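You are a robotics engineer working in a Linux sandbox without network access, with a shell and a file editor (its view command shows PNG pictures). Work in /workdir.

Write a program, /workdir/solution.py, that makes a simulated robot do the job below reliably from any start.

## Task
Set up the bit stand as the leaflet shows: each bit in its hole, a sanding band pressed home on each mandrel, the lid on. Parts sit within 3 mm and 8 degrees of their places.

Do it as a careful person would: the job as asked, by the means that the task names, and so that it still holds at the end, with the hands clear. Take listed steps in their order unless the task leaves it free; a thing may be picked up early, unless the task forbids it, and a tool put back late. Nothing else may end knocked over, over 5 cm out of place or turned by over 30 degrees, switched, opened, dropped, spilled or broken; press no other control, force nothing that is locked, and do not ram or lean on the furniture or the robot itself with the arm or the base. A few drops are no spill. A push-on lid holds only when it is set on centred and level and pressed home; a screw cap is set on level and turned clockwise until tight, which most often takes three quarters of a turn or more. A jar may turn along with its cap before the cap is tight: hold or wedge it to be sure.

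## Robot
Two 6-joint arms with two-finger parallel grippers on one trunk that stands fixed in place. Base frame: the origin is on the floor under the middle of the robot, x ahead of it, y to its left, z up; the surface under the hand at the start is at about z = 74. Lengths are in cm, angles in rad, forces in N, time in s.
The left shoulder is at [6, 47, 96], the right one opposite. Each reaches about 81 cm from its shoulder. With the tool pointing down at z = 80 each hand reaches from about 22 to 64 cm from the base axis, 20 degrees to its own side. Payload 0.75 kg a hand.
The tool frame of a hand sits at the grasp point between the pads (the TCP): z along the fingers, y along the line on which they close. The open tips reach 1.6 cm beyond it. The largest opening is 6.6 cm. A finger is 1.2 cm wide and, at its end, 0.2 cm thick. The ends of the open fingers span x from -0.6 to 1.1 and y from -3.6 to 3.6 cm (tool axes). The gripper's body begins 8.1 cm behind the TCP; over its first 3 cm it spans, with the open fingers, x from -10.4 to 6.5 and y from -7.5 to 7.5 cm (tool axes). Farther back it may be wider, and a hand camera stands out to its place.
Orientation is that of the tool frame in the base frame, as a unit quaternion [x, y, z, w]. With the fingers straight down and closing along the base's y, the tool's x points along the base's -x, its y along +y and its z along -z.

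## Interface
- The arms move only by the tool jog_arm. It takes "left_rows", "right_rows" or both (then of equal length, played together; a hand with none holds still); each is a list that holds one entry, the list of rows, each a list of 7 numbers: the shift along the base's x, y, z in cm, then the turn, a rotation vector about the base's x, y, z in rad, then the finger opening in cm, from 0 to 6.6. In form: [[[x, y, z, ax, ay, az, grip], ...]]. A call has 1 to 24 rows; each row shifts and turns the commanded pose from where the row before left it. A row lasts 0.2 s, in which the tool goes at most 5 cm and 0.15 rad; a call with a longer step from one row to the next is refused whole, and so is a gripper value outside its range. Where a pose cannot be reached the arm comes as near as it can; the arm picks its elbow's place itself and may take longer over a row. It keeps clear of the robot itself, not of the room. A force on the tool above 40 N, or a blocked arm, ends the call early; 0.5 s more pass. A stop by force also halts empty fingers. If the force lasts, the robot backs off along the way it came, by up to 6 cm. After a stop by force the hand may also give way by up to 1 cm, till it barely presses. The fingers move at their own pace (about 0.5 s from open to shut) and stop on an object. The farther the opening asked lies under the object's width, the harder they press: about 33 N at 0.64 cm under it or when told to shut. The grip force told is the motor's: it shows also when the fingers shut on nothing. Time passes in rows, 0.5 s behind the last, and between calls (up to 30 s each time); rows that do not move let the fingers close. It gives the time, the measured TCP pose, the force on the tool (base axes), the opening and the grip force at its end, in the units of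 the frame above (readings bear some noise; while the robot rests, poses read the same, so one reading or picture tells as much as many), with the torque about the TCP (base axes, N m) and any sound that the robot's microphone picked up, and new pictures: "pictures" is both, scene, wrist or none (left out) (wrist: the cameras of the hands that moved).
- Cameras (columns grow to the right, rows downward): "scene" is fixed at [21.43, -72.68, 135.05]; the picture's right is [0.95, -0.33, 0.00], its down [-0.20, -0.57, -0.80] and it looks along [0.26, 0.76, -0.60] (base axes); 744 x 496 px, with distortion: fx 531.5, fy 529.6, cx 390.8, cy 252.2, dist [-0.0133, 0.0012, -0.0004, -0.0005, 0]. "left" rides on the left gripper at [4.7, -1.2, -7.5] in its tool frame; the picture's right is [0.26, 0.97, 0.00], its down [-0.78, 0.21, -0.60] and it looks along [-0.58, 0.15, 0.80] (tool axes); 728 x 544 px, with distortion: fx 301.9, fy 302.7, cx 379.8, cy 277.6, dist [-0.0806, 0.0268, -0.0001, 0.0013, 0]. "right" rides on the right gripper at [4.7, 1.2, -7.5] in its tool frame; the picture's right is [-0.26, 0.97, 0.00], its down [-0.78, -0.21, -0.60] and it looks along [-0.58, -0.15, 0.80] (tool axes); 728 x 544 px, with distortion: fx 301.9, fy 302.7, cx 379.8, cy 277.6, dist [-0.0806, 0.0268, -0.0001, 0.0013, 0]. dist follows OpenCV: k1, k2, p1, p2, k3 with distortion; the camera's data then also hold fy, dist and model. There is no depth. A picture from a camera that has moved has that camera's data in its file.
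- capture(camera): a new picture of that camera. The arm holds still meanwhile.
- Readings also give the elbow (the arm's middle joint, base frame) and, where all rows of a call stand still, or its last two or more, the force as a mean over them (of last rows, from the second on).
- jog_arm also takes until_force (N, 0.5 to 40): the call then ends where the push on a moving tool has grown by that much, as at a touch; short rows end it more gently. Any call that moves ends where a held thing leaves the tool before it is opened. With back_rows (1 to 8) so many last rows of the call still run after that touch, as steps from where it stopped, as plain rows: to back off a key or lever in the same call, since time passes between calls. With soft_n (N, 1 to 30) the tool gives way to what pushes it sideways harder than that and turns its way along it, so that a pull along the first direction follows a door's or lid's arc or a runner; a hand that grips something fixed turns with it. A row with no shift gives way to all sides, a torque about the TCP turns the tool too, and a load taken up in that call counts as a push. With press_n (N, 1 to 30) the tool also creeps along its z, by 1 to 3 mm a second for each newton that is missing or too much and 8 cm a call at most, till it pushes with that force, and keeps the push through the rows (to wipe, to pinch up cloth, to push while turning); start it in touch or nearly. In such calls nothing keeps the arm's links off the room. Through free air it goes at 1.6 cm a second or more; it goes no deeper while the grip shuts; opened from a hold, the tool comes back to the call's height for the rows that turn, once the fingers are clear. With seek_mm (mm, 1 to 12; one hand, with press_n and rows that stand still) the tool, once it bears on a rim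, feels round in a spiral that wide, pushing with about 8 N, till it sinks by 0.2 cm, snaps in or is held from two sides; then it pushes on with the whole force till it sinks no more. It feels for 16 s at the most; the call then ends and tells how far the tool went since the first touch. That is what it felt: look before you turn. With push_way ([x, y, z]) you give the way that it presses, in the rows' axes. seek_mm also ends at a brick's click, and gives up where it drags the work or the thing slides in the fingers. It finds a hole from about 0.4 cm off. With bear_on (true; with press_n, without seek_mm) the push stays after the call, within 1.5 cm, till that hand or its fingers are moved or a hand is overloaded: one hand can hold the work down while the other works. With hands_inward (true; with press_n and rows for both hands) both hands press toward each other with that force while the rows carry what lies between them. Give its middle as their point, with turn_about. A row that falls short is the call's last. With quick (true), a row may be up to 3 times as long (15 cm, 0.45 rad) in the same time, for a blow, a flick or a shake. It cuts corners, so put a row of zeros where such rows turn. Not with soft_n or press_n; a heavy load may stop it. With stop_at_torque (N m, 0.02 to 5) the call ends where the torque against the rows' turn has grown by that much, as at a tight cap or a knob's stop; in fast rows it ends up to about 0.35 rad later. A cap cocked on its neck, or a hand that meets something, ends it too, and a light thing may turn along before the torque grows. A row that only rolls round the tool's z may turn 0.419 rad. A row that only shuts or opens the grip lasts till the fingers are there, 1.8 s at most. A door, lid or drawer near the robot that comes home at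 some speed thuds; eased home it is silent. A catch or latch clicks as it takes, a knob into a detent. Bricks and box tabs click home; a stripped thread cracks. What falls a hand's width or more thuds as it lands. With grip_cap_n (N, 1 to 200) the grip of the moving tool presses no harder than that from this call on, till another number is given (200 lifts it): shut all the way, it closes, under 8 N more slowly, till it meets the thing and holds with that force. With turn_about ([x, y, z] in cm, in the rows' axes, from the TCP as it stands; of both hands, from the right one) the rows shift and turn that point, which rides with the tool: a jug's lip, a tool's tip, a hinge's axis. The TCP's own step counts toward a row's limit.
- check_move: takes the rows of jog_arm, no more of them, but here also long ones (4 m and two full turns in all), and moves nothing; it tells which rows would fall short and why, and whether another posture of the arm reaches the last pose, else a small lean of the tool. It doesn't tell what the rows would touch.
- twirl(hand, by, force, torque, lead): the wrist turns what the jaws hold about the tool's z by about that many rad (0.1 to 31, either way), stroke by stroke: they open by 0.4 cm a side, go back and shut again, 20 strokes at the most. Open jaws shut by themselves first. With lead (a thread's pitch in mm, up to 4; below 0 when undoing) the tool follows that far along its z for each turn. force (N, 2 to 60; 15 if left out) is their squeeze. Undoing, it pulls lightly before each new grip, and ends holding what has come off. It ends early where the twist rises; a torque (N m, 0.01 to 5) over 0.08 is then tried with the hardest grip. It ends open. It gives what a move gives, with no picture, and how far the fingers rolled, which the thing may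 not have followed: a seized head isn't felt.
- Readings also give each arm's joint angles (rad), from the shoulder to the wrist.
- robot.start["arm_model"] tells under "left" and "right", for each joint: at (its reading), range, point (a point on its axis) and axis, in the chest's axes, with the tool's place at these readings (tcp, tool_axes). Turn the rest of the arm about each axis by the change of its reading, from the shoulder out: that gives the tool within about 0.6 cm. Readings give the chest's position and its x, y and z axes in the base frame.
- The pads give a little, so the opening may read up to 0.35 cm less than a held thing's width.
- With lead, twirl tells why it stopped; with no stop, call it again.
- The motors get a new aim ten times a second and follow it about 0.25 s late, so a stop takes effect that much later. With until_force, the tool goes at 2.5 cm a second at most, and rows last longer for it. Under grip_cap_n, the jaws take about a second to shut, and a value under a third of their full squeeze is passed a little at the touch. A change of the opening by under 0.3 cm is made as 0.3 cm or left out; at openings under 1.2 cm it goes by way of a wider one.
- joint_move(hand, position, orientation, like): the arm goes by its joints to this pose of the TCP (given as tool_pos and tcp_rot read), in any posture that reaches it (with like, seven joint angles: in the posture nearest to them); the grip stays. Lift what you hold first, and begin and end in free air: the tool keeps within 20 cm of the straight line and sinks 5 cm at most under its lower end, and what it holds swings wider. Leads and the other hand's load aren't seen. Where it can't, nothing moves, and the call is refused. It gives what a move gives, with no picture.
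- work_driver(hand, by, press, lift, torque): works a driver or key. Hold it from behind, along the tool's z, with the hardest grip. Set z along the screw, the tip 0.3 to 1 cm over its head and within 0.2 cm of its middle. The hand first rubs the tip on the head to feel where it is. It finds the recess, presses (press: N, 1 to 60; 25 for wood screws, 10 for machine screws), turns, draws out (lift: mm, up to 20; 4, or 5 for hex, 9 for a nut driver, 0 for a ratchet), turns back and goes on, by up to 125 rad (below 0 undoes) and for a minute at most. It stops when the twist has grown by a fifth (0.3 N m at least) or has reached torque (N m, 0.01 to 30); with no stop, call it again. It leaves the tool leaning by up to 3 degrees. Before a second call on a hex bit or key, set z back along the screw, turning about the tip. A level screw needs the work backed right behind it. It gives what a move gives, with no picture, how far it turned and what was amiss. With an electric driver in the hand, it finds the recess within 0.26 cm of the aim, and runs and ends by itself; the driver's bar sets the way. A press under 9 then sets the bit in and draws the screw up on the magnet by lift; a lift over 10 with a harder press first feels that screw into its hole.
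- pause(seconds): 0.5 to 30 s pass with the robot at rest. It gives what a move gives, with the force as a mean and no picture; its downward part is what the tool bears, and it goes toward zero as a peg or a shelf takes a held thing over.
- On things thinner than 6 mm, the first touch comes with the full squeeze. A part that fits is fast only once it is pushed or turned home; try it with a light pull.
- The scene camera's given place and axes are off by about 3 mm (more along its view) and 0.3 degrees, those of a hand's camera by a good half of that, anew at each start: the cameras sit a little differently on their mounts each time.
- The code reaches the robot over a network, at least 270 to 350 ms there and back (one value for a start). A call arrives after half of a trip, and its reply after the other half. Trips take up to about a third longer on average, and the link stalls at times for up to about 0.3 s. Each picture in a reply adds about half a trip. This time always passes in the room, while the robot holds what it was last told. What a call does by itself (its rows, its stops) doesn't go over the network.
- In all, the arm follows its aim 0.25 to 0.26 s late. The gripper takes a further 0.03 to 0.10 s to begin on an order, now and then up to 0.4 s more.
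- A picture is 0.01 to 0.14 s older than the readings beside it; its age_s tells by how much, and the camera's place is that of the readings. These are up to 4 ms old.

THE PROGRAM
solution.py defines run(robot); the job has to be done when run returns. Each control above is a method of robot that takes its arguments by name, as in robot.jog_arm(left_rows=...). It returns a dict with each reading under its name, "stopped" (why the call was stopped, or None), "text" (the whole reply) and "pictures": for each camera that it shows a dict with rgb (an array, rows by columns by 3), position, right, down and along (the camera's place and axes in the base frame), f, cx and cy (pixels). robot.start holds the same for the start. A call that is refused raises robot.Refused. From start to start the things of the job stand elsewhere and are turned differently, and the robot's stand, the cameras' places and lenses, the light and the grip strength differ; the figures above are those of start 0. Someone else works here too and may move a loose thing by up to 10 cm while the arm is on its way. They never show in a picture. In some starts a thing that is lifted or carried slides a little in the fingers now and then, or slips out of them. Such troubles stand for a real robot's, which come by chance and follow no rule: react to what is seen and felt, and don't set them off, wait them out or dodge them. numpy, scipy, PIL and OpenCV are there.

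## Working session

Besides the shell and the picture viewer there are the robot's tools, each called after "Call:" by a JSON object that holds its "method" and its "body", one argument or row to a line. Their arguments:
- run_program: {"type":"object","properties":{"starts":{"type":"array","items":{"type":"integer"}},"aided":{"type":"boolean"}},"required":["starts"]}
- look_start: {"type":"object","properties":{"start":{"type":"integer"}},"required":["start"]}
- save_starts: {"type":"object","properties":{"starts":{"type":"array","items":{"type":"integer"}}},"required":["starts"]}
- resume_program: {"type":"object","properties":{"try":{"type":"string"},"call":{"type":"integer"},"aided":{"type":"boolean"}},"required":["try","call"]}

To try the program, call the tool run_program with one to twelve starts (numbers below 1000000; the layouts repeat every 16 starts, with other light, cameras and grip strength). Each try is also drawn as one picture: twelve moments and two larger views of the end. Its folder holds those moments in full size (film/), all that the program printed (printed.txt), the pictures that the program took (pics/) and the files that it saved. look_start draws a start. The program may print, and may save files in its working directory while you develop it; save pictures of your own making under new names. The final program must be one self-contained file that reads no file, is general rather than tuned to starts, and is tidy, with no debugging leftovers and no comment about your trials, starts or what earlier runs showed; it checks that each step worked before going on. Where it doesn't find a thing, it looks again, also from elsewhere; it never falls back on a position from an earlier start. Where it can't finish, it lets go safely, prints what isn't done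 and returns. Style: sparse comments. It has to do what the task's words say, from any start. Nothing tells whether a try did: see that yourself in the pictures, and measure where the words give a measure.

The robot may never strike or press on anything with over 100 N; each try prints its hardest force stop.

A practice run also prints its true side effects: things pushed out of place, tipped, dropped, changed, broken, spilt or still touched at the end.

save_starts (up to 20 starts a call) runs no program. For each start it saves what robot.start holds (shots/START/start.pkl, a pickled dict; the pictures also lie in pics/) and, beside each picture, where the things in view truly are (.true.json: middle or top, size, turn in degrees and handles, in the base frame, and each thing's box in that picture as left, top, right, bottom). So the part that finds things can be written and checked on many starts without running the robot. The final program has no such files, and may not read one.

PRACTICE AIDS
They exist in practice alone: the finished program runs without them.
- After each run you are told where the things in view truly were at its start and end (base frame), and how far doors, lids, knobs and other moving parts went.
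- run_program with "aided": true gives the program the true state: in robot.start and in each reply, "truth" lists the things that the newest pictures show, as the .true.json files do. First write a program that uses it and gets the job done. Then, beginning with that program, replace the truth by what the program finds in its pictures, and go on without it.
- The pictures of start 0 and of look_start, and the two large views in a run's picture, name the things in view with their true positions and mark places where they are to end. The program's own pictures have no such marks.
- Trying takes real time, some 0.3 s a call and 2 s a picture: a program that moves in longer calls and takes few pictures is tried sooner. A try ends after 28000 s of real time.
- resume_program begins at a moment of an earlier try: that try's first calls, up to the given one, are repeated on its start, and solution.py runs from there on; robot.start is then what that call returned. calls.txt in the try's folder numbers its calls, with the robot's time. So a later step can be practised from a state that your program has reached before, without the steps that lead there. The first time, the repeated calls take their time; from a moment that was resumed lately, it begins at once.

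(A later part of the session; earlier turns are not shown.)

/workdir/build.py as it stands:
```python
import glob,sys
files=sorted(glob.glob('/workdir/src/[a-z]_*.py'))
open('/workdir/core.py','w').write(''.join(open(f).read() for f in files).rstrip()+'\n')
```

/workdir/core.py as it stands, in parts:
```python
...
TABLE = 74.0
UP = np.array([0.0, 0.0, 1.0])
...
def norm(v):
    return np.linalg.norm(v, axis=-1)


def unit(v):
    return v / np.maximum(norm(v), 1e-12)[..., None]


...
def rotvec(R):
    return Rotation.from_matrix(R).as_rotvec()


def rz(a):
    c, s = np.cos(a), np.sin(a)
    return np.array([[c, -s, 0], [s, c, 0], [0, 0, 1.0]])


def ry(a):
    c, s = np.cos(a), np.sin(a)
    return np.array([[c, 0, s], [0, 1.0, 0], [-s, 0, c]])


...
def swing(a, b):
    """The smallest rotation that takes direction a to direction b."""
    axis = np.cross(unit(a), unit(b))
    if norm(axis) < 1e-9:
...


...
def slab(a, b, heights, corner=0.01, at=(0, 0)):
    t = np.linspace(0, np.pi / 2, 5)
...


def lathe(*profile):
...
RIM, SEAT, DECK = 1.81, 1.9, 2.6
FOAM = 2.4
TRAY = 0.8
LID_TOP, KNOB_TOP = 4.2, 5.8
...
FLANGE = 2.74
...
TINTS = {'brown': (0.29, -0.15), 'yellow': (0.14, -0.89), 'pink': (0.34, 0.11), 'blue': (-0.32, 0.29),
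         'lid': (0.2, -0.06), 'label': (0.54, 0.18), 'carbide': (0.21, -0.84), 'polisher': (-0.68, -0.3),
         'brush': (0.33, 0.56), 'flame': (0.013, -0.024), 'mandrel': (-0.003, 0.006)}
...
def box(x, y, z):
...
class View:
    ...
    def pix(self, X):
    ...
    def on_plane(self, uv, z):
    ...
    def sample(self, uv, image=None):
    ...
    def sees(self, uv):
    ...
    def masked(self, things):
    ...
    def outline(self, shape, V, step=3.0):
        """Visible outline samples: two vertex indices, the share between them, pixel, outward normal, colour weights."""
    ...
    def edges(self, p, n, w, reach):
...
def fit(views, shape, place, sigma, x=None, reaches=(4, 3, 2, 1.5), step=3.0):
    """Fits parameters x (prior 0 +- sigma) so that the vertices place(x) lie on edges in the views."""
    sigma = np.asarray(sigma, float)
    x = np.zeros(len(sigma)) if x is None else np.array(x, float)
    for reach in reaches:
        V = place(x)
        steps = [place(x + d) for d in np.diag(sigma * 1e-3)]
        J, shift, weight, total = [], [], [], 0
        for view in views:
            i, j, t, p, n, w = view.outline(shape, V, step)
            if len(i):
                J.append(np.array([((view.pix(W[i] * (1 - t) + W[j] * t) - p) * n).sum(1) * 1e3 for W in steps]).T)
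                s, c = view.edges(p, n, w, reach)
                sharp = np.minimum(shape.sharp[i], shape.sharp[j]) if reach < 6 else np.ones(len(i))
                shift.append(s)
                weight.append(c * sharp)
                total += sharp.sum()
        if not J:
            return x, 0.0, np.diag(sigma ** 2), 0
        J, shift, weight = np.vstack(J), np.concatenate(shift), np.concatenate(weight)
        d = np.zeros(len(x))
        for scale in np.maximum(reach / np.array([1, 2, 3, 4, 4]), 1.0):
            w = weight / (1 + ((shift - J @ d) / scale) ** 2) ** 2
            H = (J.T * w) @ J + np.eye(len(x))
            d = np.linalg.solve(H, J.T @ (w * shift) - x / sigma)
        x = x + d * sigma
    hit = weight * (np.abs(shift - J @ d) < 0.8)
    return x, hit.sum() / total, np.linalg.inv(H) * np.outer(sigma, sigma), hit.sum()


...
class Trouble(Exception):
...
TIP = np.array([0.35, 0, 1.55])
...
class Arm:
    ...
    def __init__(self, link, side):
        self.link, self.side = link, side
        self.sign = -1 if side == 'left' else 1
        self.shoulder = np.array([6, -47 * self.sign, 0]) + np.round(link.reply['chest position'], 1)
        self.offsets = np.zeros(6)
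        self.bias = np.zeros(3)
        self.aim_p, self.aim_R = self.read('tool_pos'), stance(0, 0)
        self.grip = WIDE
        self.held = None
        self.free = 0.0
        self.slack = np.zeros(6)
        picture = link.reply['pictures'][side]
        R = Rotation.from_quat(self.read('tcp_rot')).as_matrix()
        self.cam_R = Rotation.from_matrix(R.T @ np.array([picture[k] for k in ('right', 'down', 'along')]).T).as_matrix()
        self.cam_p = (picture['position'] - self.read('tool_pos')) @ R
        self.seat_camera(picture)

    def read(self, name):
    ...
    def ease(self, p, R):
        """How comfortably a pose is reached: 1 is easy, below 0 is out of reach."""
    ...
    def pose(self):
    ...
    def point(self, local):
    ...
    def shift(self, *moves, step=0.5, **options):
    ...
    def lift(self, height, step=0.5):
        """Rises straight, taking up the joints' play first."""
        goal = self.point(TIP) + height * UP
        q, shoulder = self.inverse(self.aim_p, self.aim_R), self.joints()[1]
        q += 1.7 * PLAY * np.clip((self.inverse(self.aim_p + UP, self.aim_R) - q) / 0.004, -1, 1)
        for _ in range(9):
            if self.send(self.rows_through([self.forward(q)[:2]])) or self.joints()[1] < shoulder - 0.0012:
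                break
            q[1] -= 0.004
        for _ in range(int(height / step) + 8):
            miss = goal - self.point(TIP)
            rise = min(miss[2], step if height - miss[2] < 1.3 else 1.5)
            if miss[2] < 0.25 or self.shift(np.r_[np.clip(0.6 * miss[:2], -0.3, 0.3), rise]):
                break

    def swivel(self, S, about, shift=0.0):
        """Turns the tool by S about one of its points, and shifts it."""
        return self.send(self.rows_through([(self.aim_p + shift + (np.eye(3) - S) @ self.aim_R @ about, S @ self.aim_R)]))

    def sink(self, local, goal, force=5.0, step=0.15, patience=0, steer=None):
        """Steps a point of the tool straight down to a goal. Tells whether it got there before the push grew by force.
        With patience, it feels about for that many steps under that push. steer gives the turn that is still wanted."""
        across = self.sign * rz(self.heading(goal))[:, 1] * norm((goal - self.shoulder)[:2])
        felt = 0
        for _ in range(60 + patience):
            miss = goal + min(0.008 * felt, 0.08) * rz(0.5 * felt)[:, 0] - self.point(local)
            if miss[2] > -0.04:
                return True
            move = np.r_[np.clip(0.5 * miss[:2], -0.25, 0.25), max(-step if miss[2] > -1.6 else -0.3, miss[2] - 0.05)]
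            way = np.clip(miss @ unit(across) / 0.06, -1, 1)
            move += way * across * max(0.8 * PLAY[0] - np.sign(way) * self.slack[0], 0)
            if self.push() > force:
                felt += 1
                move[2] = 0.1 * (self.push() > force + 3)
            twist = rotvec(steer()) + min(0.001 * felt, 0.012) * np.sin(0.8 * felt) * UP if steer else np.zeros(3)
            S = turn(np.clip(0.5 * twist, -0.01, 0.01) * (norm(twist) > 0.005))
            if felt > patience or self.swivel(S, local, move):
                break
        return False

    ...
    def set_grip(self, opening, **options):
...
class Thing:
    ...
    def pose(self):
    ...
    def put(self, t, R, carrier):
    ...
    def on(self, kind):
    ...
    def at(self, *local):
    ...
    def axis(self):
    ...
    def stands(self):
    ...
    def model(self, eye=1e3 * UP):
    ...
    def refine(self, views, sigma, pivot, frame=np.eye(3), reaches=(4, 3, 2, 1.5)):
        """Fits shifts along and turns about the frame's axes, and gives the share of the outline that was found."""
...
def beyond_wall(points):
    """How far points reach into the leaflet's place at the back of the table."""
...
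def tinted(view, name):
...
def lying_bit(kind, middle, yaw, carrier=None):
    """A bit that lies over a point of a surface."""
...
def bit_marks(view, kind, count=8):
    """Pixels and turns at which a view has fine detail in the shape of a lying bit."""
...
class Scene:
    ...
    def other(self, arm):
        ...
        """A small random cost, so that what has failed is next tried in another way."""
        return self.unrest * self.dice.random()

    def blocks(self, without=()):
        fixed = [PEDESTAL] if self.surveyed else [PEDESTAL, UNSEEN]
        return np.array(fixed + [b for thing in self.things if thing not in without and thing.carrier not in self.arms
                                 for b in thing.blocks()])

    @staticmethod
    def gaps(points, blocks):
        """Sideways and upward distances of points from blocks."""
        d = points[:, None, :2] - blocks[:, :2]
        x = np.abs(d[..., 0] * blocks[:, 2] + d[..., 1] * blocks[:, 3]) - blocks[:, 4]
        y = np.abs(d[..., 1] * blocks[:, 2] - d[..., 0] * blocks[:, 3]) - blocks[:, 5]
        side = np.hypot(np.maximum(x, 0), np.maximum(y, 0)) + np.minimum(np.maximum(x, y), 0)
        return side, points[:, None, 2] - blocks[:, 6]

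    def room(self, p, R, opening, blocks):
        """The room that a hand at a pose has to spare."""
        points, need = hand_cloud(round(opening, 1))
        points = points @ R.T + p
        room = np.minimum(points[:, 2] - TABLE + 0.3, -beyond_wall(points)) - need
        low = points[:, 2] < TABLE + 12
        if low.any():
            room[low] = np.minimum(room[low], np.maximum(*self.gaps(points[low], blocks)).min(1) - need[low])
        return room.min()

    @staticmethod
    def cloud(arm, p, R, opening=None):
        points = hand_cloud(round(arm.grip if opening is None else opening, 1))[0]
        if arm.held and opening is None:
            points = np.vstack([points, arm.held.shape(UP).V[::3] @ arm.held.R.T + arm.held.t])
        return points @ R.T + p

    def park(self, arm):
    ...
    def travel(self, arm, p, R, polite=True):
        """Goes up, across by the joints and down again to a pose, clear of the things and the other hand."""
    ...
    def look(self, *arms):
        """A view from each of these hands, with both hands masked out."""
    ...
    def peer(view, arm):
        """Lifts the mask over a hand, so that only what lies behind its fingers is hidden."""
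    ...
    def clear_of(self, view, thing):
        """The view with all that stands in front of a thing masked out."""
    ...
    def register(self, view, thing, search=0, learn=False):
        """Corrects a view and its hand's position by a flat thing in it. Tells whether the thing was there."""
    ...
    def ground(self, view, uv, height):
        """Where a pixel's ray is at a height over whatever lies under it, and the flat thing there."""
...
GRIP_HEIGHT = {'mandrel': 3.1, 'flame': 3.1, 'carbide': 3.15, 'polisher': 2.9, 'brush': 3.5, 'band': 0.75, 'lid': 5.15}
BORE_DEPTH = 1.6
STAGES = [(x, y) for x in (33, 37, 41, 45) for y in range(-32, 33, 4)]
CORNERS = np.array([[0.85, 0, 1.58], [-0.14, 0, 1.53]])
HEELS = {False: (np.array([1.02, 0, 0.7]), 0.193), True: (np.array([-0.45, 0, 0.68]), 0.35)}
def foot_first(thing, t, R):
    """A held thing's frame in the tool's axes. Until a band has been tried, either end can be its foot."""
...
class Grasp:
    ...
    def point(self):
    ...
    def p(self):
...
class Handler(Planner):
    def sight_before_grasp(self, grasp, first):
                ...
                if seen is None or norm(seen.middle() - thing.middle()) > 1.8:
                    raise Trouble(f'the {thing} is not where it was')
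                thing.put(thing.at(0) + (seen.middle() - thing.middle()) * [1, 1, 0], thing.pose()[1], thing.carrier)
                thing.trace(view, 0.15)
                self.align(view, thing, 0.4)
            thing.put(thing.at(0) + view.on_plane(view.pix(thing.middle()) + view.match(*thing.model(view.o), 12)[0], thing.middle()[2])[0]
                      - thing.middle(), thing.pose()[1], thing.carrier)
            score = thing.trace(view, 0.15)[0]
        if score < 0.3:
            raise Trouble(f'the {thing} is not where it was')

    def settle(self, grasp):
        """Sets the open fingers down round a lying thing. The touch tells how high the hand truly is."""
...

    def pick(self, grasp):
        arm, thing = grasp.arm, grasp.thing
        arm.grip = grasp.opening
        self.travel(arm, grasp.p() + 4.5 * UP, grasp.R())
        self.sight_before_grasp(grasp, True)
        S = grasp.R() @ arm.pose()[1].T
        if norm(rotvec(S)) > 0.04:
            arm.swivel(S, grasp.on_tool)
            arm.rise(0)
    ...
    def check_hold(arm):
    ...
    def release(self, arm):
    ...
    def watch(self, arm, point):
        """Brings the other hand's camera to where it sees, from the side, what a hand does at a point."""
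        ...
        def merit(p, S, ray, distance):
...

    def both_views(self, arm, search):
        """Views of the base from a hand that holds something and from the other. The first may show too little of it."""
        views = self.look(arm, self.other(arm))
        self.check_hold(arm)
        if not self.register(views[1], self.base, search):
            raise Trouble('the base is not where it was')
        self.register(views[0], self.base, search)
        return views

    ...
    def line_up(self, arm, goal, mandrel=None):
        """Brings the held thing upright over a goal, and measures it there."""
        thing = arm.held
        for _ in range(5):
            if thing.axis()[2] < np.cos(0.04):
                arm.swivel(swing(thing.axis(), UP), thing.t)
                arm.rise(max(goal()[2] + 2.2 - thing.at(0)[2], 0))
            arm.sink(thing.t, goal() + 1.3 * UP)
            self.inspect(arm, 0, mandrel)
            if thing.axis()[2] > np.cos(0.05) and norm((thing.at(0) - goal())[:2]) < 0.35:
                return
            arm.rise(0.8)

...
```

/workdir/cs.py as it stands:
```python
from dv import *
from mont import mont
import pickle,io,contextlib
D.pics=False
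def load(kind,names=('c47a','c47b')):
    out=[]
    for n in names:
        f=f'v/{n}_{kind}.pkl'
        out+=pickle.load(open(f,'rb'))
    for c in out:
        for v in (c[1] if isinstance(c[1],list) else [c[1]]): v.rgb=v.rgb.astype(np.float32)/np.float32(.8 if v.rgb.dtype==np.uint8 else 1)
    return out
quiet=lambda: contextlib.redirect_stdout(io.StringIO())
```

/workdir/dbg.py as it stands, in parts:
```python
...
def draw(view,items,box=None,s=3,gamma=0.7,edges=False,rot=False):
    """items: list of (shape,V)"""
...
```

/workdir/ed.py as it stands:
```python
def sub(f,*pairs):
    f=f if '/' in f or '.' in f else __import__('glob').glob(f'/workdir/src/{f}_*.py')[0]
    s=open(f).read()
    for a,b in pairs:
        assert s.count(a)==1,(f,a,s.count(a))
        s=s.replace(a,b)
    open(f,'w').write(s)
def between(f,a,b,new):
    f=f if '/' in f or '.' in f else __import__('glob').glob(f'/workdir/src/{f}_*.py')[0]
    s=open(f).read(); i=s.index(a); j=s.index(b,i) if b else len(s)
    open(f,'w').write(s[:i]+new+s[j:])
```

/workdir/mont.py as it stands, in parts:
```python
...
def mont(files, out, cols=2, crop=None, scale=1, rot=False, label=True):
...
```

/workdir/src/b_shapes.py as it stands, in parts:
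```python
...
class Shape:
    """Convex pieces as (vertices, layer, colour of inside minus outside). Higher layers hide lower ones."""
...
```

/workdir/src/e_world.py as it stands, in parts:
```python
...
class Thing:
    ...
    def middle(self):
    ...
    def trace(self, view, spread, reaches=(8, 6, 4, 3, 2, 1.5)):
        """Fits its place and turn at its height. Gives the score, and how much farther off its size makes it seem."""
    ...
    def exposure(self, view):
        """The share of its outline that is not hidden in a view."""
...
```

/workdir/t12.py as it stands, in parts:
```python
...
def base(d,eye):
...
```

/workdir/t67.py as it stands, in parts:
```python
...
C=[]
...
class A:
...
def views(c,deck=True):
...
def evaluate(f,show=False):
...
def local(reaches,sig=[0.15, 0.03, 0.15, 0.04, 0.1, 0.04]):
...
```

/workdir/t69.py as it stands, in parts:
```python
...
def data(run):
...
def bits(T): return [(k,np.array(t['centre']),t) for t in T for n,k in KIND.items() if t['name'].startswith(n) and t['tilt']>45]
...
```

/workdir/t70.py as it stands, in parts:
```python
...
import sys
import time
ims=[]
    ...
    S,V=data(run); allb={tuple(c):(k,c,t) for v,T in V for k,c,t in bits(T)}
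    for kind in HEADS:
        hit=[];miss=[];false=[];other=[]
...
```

```bash
cd /workdir && cat > e1.py <<'E'
from ed import *
sub('d',
('''            q[1] -= 0.004
        for _ in range(int(height / step) + 8):
            miss = goal - self.point(TIP)
            rise = min(miss[2], step if height - miss[2] < 1.3 else 1.5)
            if miss[2] < 0.25 or self.shift(np.r_[np.clip(0.6 * miss[:2], -0.3, 0.3), rise]):
                break
''','''            q[1] -= 0.004
        self.climb(goal, step)

    def climb(self, goal, step=0.5):
        start = self.point(TIP)[2]
        for _ in range(int((goal[2] - start) / step) + 8):
            miss = goal - self.point(TIP)
            rise = min(miss[2], step if self.point(TIP)[2] - start < 1.0 else 1.5)
            if miss[2] < 0.25 or self.shift(np.r_[np.clip(0.6 * miss[:2], -0.3, 0.3), rise]):
                break
'''),
('''            if felt > patience or self.swivel(S, local, move):''',
 '''            if felt > patience or norm(self.aim_p - self.read('tool_pos')) > 4 or self.swivel(S, local, move):'''),
('''        self.held = None
        self.free''','''        self.held = self.taken = None
        self.free'''),
)
sub('h',
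('''BORE_DEPTH = 1.6
''','''GIRTH = {'mandrel': 0.36, 'flame': 0.34, 'carbide': 0.4, 'polisher': 0.55, 'brush': 0.55, 'band': 0.62, 'lid': 1.4}
'''),
('''        if score < 0.3:
            raise Trouble(f'the {thing} is not where it was')

    def settle''','''        if score < (0.15 if thing.sunk else 0.3):
            raise Trouble(f'the {thing} is not where it was')

    def settle'''),
)
sub('b',('''FOAM = 2.4
''','''FOAM, SLOT_DEPTH, BORE_DEPTH = 2.4, 1.4, 1.6
'''))
between('h','    def pick(self, grasp):','    @staticmethod\n    def check_hold','''    def approach(self, grasp):
        arm, thing = grasp.arm, grasp.thing
        arm.grip = grasp.opening
        self.travel(arm, grasp.p() + 4.5 * UP, grasp.R())
        if thing.on('mandrel'):
            self.watch(arm, thing.carrier.at(FLANGE))
        self.sight_before_grasp(grasp, True)
        S = grasp.R() @ arm.pose()[1].T
        if norm(rotvec(S)) > 0.04:
            arm.swivel(S, grasp.on_tool)
            arm.rise(0)
        over = (thing.model()[1][:, 2].max() + 0.4 - grasp.point()[2] if thing.stands() else 1.1) * UP
        arm.sink(grasp.on_tool, grasp.point() + over, step=0.3)
        self.sight_before_grasp(grasp, False)
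        if thing.stands():
            arm.sink(grasp.on_tool, grasp.point(), step=0.25)
        else:
            self.settle(grasp)

    def pick(self, grasp):
        arm, thing = grasp.arm, grasp.thing
        self.approach(grasp)
        for force in (PULL[0],) if thing.on('mandrel') else (24,) if thing.kind == 'band' else (12, 12, 200):
            width = arm.set_grip(0, grip_cap_n=force)
        if width < GIRTH[thing.kind] or self.link.reply['stopped']:
            arm.set_grip(grasp.opening)
            arm.lift(3)
            raise Trouble(f'the fingers got no good hold of the {thing}')
        before = copy.copy(thing)
        thing.put(*thing.pose(), arm)
        if grasp.skew:
            S = swing(thing.R[:, 2], thing.R[:, 2] * [1, 0, 1])
            thing.t, thing.R = thing.t + grasp.height * (thing.R - S @ thing.R)[:, 2], S @ thing.R
        thing.t[1] -= (thing.t + thing.R[:, 2] * grasp.height)[1]
        thing.t, thing.R = foot_first(thing, thing.t, thing.R)
        thing.sunk, arm.held, arm.taken, arm.up = 0.0, thing, (thing.t, thing.R), arm.pose()[1][2]
        if self.loose.get(thing.name) is thing:
            del self.loose[thing.name]
        self.draw_out(arm, before)

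    def draw_out(self, arm, before):
        """Lifts what has just been grasped, and puts it back if its holder comes along."""
        thing, start = arm.held, arm.point(TIP)
        if before.on('mandrel'):
            arm.lift(1.05, 0.3)
            stuck = self.has_risen(before.carrier, self.other(arm), (arm.point(TIP) - start)[2], thing)
            if not stuck:
                arm.climb(start + 2.2 * UP, 0.3)
                arm.set_grip(0, grip_cap_n=24)
        else:
            arm.lift(2.2)
            bias = arm.bias
            stuck = before.sunk and not (self.register(self.look(arm)[0], before.carrier) and norm(arm.bias - bias) < 0.7)
            arm.bias = bias
        self.check_hold(arm)
        if stuck:
            arm.sink(TIP, start + 0.15 * UP, 8)
            self.release(arm)
            vars(thing).update(vars(before))
            arm.lift(3)
            raise Trouble(f'the {before.carrier} came up with the {thing}')

    def has_risen(self, mandrel, watcher, height, band):
        view = self.look(watcher)[0]
        self.register(view, self.base, 12)
        view, scores = self.clear_of(view, mandrel).masked([band]), []
        for rise in (0, height / 2, height):
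            probe = copy.copy(mandrel)
            probe.t, probe.sunk = probe.t + rise * UP, probe.sunk - rise
            scores.append(probe.refine([view], [0.02, 0.02, 0.01 + 0.15 * rise, 0.02, 0.02, 0], 0.8, reaches=(3, 2, 1.5)))
        return max(scores[1:]) > scores[0] + 0.05

''')
sub('h',('CORNERS = ','PULL = [24]\nCORNERS = '))
between('h','    @staticmethod\n    def measure_hold','    def both_views','''    @staticmethod
    def measure_hold(arm, views):
        """Fits the held thing where it last was, and from other guesses if it has slid."""
        thing, (t, R), fits = arm.held, arm.taken, []
        pivot = GRIP_HEIGHT[thing.kind]
        slides = [(t + pivot * R[:, 2] + (slid - pivot) * ry(angle) @ R[:, 2], ry(angle) @ R)
                  for angle, slid in itertools.product((0, -0.2, 0.2, -0.45, 0.45), (0, -0.3, 0.3))]
        for thing.t, thing.R in [(thing.t, thing.R)] * 2 + slides:
            score = thing.refine(views, [0.15, 0.03, 0.15, 0.04, 0.1, 0.04], pivot, arm.pose()[1],
                                 (8, 6, 4, 3, 2, 1.5) if fits else (4, 3, 2, 1.5))
            turned = thing.R[:, 2] - R[:, 2]
            fits.append((score - 0.25 * norm(turned) - 0.15 * norm(thing.t - t + pivot * turned) - 0.04 * (len(fits) > 1),
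                         score, thing.t, thing.R))
            if len(fits) > 1 and max(f[1] for f in fits) > 0.75:
                break
        _, thing.score, thing.t, thing.R = max(fits, key=lambda f: f[0])
        return thing.score

''')
sub('h',('''        for view in views:
            self.peer(view, arm)
''','''        t, R = self.base.pose()
        for view in views:
            self.peer(view, arm)
            view.solids.append(ConvexHull(slab(7.15, 3.75, (0, DECK - 0.05)) @ R.T + t).equations)
'''),
('''                arm.swivel(swing(thing.axis(), UP), thing.t)
                arm.rise(max(''','''                S = swing(thing.axis(), UP)
                R = S @ arm.pose()[1]
                if thing.axis()[2] < np.cos(0.3) or arm.ease(goal() - R @ thing.t, R) < -0.4:
                    raise Trouble(f'the {thing} has turned in the fingers')
                arm.swivel(S, thing.t)
                arm.rise(max('''))
E
python e1.py && python build.py && cat > t71.py <<'E'
from t67 import *
import core,dv,time
T={}
def f(arm,vs):
    th=arm.held
    arm.taken=T.setdefault(cur[0],(th.t,th.R))
    return dv._mh(arm,vs)
class L(list):
    def __iter__(s):
        for c in list.__iter__(s): cur[0]=c[5]; yield c
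cur=[0]
import t67; t67.C=L(t67.C)
evaluate(local((4,3,2,1.5)))
t=time.time(); evaluate(f); print(time.time()-t,len(C))
E
python t71.py
```

```text
foot mm [0.3  1.08 1.73 3.34] axis deg [0.45 1.71 2.98 6.84] score [0.41 0.74 0.85] [(1.8, 52, 'man'), (1.9, 8, 'man'), (1.9, 78, 'pol'), (3.3, 29, 'pol')]
foot mm [0.26 1.3  2.15 4.96] axis deg [0.4  2.12 3.82 8.75] score [0.7  0.78 0.85] [(4.8, 7, 'man'), (4.9, 6, 'man'), (4.9, 29, 'pol'), (5.0, 5, 'man')]
19.495030164718628 139
```

```bash
cd /workdir && cat > t72.py <<'E'
from t67 import *
import core,dv
T={};G={};ims=[]
for k,c in enumerate(C):
    run,vs,th,P,Tr,g,B=c
    if g not in (C[5][5],C[29][5]): continue
    th=copy.copy(th); a=A(P); th.put(*th.pose(),a); a.held=th
    a.taken=T.setdefault(g,(th.t,th.R))
    if g in G: th.t,th.R=G[g]
    vs=views(c)
    with quiet(): s=dv._mh(a,vs)
    G.setdefault(g,(th.t,th.R))
    print(k,g,th.kind,'%.2f'%s,th.t,th.R[:,2],'tilt %.1f'%np.degrees(np.arccos(th.axis()[2])),Tr[-1][1:] if Tr else None,th.at(2))
    if k in (4,5,8,28,29,30): ims+=[dbg.draw(v,[th.model(v.o)],70,2,rot=True) for v in vs]
mont(ims,'v/a.png',6)
E
python t72.py
```

```text
5 ('c48a', 2) mandrel 0.78 [ 1.78 -0.02  3.96] [-0.48  0.   -0.88] tilt 1.1 ([55.5, 9.4, 81.1], 1, -80.0) [55.43 10.03 81.12]
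6 ('c48a', 2) mandrel 0.82 [ 1.78 -0.01  3.96] [-0.48  0.   -0.88] tilt 0.7 ([55.9, 9.1, 79.8], 1, -80.0) [55.8   9.74 79.86]
7 ('c48a', 2) mandrel 0.82 [ 1.79 -0.02  4.04] [-0.5   0.01 -0.87] tilt 1.0 ([55.7, 9.2, 78.1], 1, -80.0) [55.69  9.77 78.09]
8 ('c48a', 2) mandrel 0.81 [ 1.34 -0.    4.2 ] [-0.37  0.   -0.93] tilt 3.3 ([56.0, 9.1, 79.6], 2, -82.0) [55.94  9.68 79.63]
9 ('c48a', 2) mandrel 0.82 [ 1.34 -0.    4.22] [-0.37  0.   -0.93] tilt 0.8 ([56.4, 8.9, 80.0], 2, -82.0) [56.36  9.44 80.02]
10 ('c48a', 2) mandrel 0.81 [ 1.34 -0.01  4.21] [-0.37  0.   -0.93] tilt 1.0 ([56.1, 9.1, 79.9], 1, -82.0) [55.99  9.69 79.97]
11 ('c48a', 2) mandrel 0.78 [ 1.33 -0.    4.24] [-0.37  0.   -0.93] tilt 7.9 ([56.4, 8.9, 79.6], 9, -83.0) [56.33  9.47 79.64]
27 ('c48a', 21) polisher 0.75 [1.3  0.14 4.08] [-0.31 -0.04 -0.95] tilt 3.8 ([50.7, 8.3, 81.4], 3, -101.0) [50.92  8.69 81.26]
28 ('c48a', 21) polisher 0.80 [1.3  0.12 4.07] [-0.31 -0.04 -0.95] tilt 1.2 ([50.8, 8.3, 80.0], 1, -102.0) [50.96  8.61 79.89]
29 ('c48a', 21) polisher 0.82 [1.76 0.07 3.92] [-0.45 -0.02 -0.89] tilt 7.6 ([50.9, 8.3, 78.1], 4, -102.0) [51.05  8.69 77.88]
```

View /workdir/v/a.png

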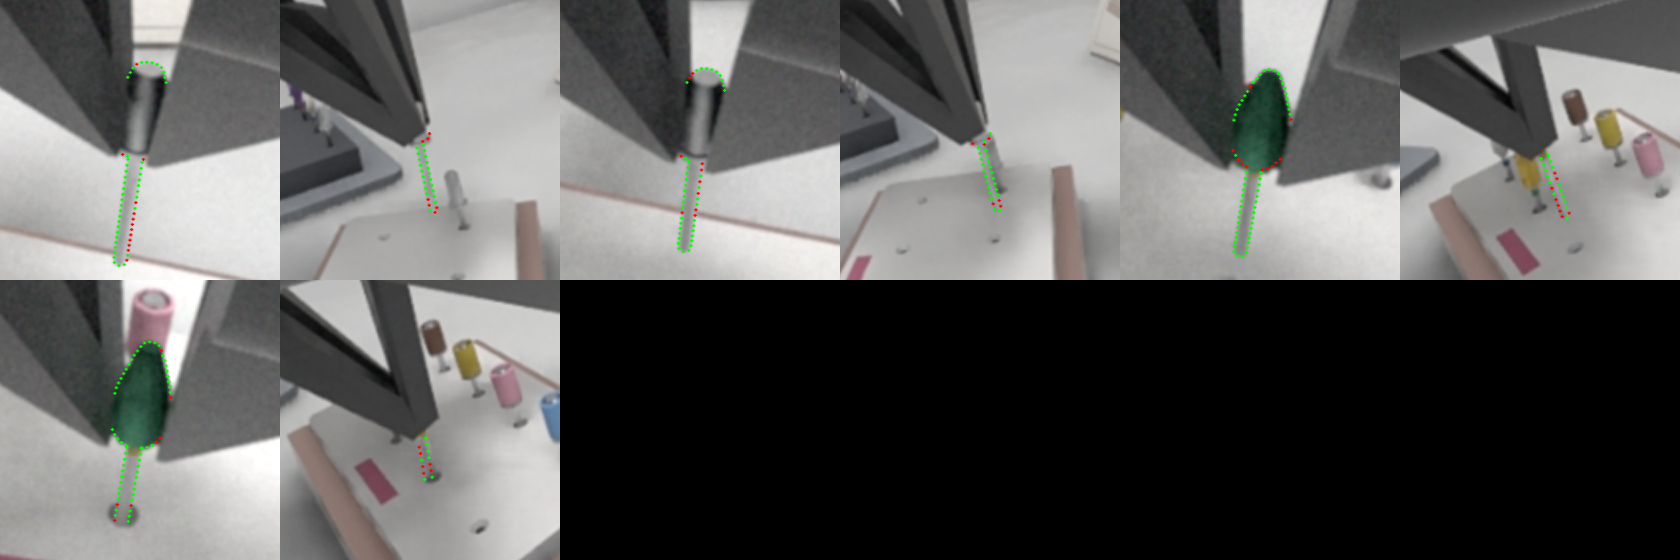

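```bash
cd /workdir && cat t69.py | head -20; cat > e2.py <<'E'
from ed import *
between('f','def bit_marks(','def fit_knob','''def bit_marks(view, kind, count=8):
    """Pixels and turns at which a view has fine detail in the shape of a lying bit, and how plainly."""
    s = np.arange(-24, 24, 0.1)
    X = np.stack(np.meshgrid(s, s, [0], indexing='ij'), -1)[:, :, 0] + view.on_plane(view.c * [1, 0.7], TABLE + 0.4)
    uv = view.pix(X)
    seen = view.sees(uv.reshape(-1, 2)).reshape(uv.shape[:2]) & (unit(X - view.o) @ view.R[:, 2] > 0.55) & (beyond_wall(X) < 0.5)
    rgb = view.sample(uv)
    smooth = cv2.medianBlur(np.uint8(np.clip(rgb, 0, 255)), 21).astype(np.float32)
    detail = np.float32(np.clip(norm(rgb - smooth) / (smooth.mean(-1) + 40) / 0.3, 0, 1))
    if norm(np.array(TINTS[kind])) > 0.1:
        head = view.sample(uv, np.float32(tinted(view, kind)))
    else:
        head = detail * (norm(view.sample(uv, view.tints)) < 0.1)

    def zone(V):
        return cv2.fillConvexPoly(np.zeros((81, 81), np.float32), cv2.convexHull(np.int32(np.rint(V[:, 1::-1] * 10 + 40))), 1)

    def mean(image, where):
        return cv2.filter2D(image, -1, where / where.sum())

    yaws, scores = np.arange(0, 2 * np.pi, np.pi / 24), []
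    for yaw in yaws:
        shape, V = lying_bit(kind, np.zeros(3), yaw).model()
        shank, crown = (zone(part) for part in np.split(V, shape.first[1:2]))
        around = np.sign(cv2.dilate(shank + crown, np.ones((13, 13)))) - np.sign(cv2.dilate(shank + crown, np.ones((5, 5))))
        onward = [mean(detail, zone(box(x, (-0.1, 0.1), [0]) @ rz(yaw).T)) for x in ((2.6, 3.6), (-2.6, -3.6))]
        scores.append(np.sqrt(np.maximum(mean(detail * seen, shank) * mean(head * seen, crown), 0))
                      - mean(detail * seen, around) - 0.3 * sum(onward))
    best, turns = np.max(scores, 0), yaws[np.argmax(scores, 0)]
    peaks = np.argwhere((best > 0.1) & (best >= cv2.dilate(best, np.ones((9, 9)))))
    return [(uv[i, j], turns[i, j], best[i, j]) for i, j in sorted(peaks, key=lambda k: -best[tuple(k)])[:count]]


''')
E
python e2.py; python build.py; sed -i 's/for kind in HEADS:/for kind in os.environ.get("K"," ".join(HEADS)).split():/; s/^import time/import time,os/' t70.py; time K="mandrel flame" python t70.py 048_start1 048_start3
```

```text
from cs import *
KIND={'ceramic':'flame','carbide':'carbide','silicone':'polisher','nylon':'brush','band m':'mandrel'}
def data(run):
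    S,*_=pickle.load(open(f'runs/{run}/dropped.pkl','rb')); V=pickle.load(open(f'runs/{run}/views.pkl','rb'))
    for v,T in V: v.rgb=v.rgb.astype(np.float32)
    S.dice=np.random.default_rng(0); D.S=S
    return S,V
def bits(T): return [(k,np.array(t['centre']),t) for t in T for n,k in KIND.items() if t['name'].startswith(n) and t['tilt']>45]
if __name__=='__main__':
  ims=[]
  for run in ('048_start1','048_start3'):
    S,V=data(run); seen={}
    for v,T in V:
        for k,c,t in bits(T):
            uv=v.pix(c)
            if v.sees(uv[None])[0] and seen.setdefault(tuple(c),0)<2:
                seen[tuple(c)]+=1; u,w=np.rint(uv).astype(int); im=dbg.draw(v,[],(u-40,w-40,u+40,w+40),2.2,gamma=1.2); cv2.putText(im,'%s %.0f t%d'%(k[:4],norm(c-v.o),t['tilt']),(3,14),0,.5,(0,0,255)); ims.append(im)
  mont(ims,'v/a.png',10)
1 mandrel hit 1.08/0.59 1.18/0.56 1.18/0.64 1.27/0.85 1.40/0.60 1.41/0.88 11 miss 4 false 1.24 1.24 1.26 1.26 other 0.99 1.50
1 flame hit 1.24/0.52 1.55/0.71 1.62/0.80 3 miss 0 false 1.16 1.18 1.26 1.38 other 1.51 1.61
3 mandrel hit 1.08/0.56 1.08/0.65 1.22/0.63 1.25/0.66 1.42/0.63 1.46/0.68 11 miss 3 false 1.23 1.24 1.29 1.32 other 1.17
3 flame hit 1.34/0.71 1 miss 0 false 1.26 1.28 1.31 1.34 other 1.54 1.60
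real	4m9.961s
user	4m4.282s
sys	0m7.965s
```

View /workdir/v/a.png

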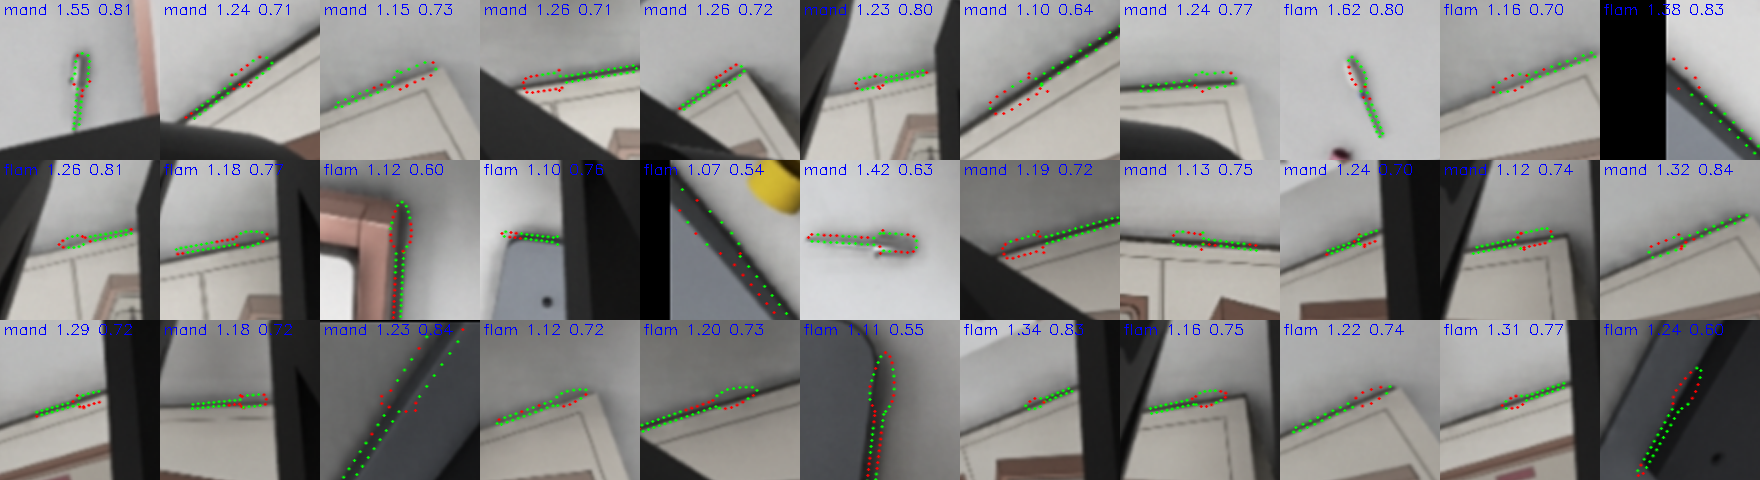

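```bash
cd /workdir && cat > t73.py <<'E'
from t69 import *
import sys
rows=[]
for run in sys.argv[1:]:
    S,V=data(run); allb={tuple(c):(k,c,t) for v,T in V for k,c,t in bits(T)}
    for kind in ('mandrel','flame'):
        for n,(v0,T) in enumerate(V):
            v=v0.masked([t for t in S.things if t.kind not in FOOTPRINT])
            for pixel,yaw,mark in bit_marks(v,kind,6):
                point,flat=S.ground(v,pixel,.4)
                for way in (yaw,yaw+np.pi):
                    b=lying_bit(kind,point-.4*UP,way,flat)
                    with quiet(): sc,depth=b.trace(v,.2,(4,3,2,1.5,1.5))
                    t,R=b.pose(); L=LENGTH[kind]
                    def part(V,w):
                        sh=Shape([(x,0,w) for x in V]); W=sh.V@R.T+t
                        _,_,_,p,nn,ww=v.outline(sh,W,1.5)
                        if len(p)<8: return np.nan
                        s,c=v.edges(p,nn,ww,1.5); return (c*(np.abs(s)<1)).mean()
                    f=[part([lathe((0,SHANK),(2.6,SHANK))],3*ANY),part(HEADS[kind],2*ANY),part([lathe((-1.8,SHANK),(-.4,SHANK))],2*ANY),part([lathe((L+.4,SHANK),(L+1.8,SHANK))],2*ANY)]
                    on=[(k,t_) for k,c,t_ in allb.values() if norm((b.middle()-c)[:2])<1.5]
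                    uv=v.pix(b.middle()); u,w=np.rint(uv).astype(int)
                    im=dbg.draw(v,[b.model(v.o)],40,2,gamma=1.2)
                    rows.append(dict(run=run,kind=kind,n=n,mark=mark,sc=sc,depth=depth,ex=b.exposure(v),f=f,on=[k for k,_ in on],mid=b.middle(),d=norm(b.middle()-v.o),im=im,flat=flat and flat.kind,first=way==yaw,yaw=b.yaw()))
pickle.dump(rows,open('v/cands.pkl','wb'))
E
time python t73.py 048_start1 048_start3; cat > t74.py <<'E'
from cs import *
R=pickle.load(open('v/cands.pkl','rb'))
def ev(merit,show=None):
    G={}
    for r in R: G.setdefault((r['run'],r['kind'],r['n']),[]).append(r)
    T=[];F=[]
    for g,L in G.items():
        t=[r for r in L if r['kind'] in r['on']]; f=[r for r in L if not r['on']]
        if t: T.append(max(t,key=merit))
        if f: F.append(max(f,key=merit))
    T.sort(key=merit); F.sort(key=merit,reverse=True)
    print('true',' '.join('%.2f'%merit(r) for r in T)); print('false',' '.join('%.2f'%merit(r) for r in F[:20]))
    if show:
        ims=[]
        for r in T[:22]+F[:11]:
            im=r['im'].copy(); cv2.putText(im,'%s %.2f d%.0f'%(r['kind'][:4],merit(r),r['d']),(3,14),0,.5,(255,0,0)); cv2.putText(im,' '.join('%.1f'%x for x in r['f']),(3,150),0,.5,(255,0,0)); ims.append(im)
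        mont(ims,'v/a.png',11)
on=lambda r:np.nan_to_num(r['f'][2:],nan=.4).max()
if __name__=='__main__':
    ev(lambda r:(r['sc']+r['mark']-.1*abs(r['depth']))*min(r['ex']+.2,1))
    print([r['mid'].round() for r in R if not r['on'] and r['sc']+r['mark']>1.1][::6])
    ev(lambda r:(r['sc']+r['mark']-.1*abs(r['depth']))*min(r['ex']+.2,1)-on(r),1)
E
python t74.py
```

```text
true 0.68 0.78 0.92 0.96 1.04 1.05 1.08 1.08 1.08 1.08 1.12 1.18 1.18 1.20 1.21 1.22 1.24 1.25 1.27 1.31 1.32 1.34 1.40 1.41 1.42 1.44 1.44 1.46 1.47 1.49 1.49 1.50 1.51 1.53 1.54 1.55 1.55 1.57 1.62
false 1.38 1.36 1.34 1.32 1.31 1.29 1.29 1.28 1.27 1.27 1.26 1.26 1.26 1.26 1.26 1.25 1.24 1.24 1.24 1.24
[array([ 56., -12.,  74.]), array([ 45., -13.,  74.]), array([66., -1., 74.]), array([64., 19., 74.]), array([65., 13., 74.]), array([45., 25., 74.]), array([64., 26., 74.]), array([66., -1., 74.]), array([46., 37., 75.]), array([65., 19., 74.]), array([ 44., -13.,  74.]), array([51., -2., 77.]), array([ 65., -19.,  74.]), array([65.,  4., 74.]), array([64., 18., 74.]), array([ 65., -19.,  74.]), array([51., 17., 74.]), array([51., -2., 77.]), array([ 65., -19.,  74.]), array([47., 25., 75.]), array([64., 18., 74.]), array([51., 17., 74.]), array([50., 19., 75.]), array([49., 18., 74.])]
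true 0.28 0.38 0.53 0.60 0.64 0.65 0.69 0.75 0.80 0.82 0.84 0.88 0.90 0.90 0.91 0.92 0.93 1.04 1.06 1.08 1.13 1.15 1.32 1.33 1.39 1.39 1.41 1.42 1.43 1.45 1.47 1.48 1.49 1.49 1.53 1.53 1.54 1.54 1.62
false 1.04 1.01 1.00 0.99 0.97 0.96 0.95 0.95 0.91 0.90 0.90 0.89 0.88 0.88 0.87 0.85 0.84 0.82 0.82 0.82
real	4m22.006s
user	4m16.309s
sys	0m7.031s
```

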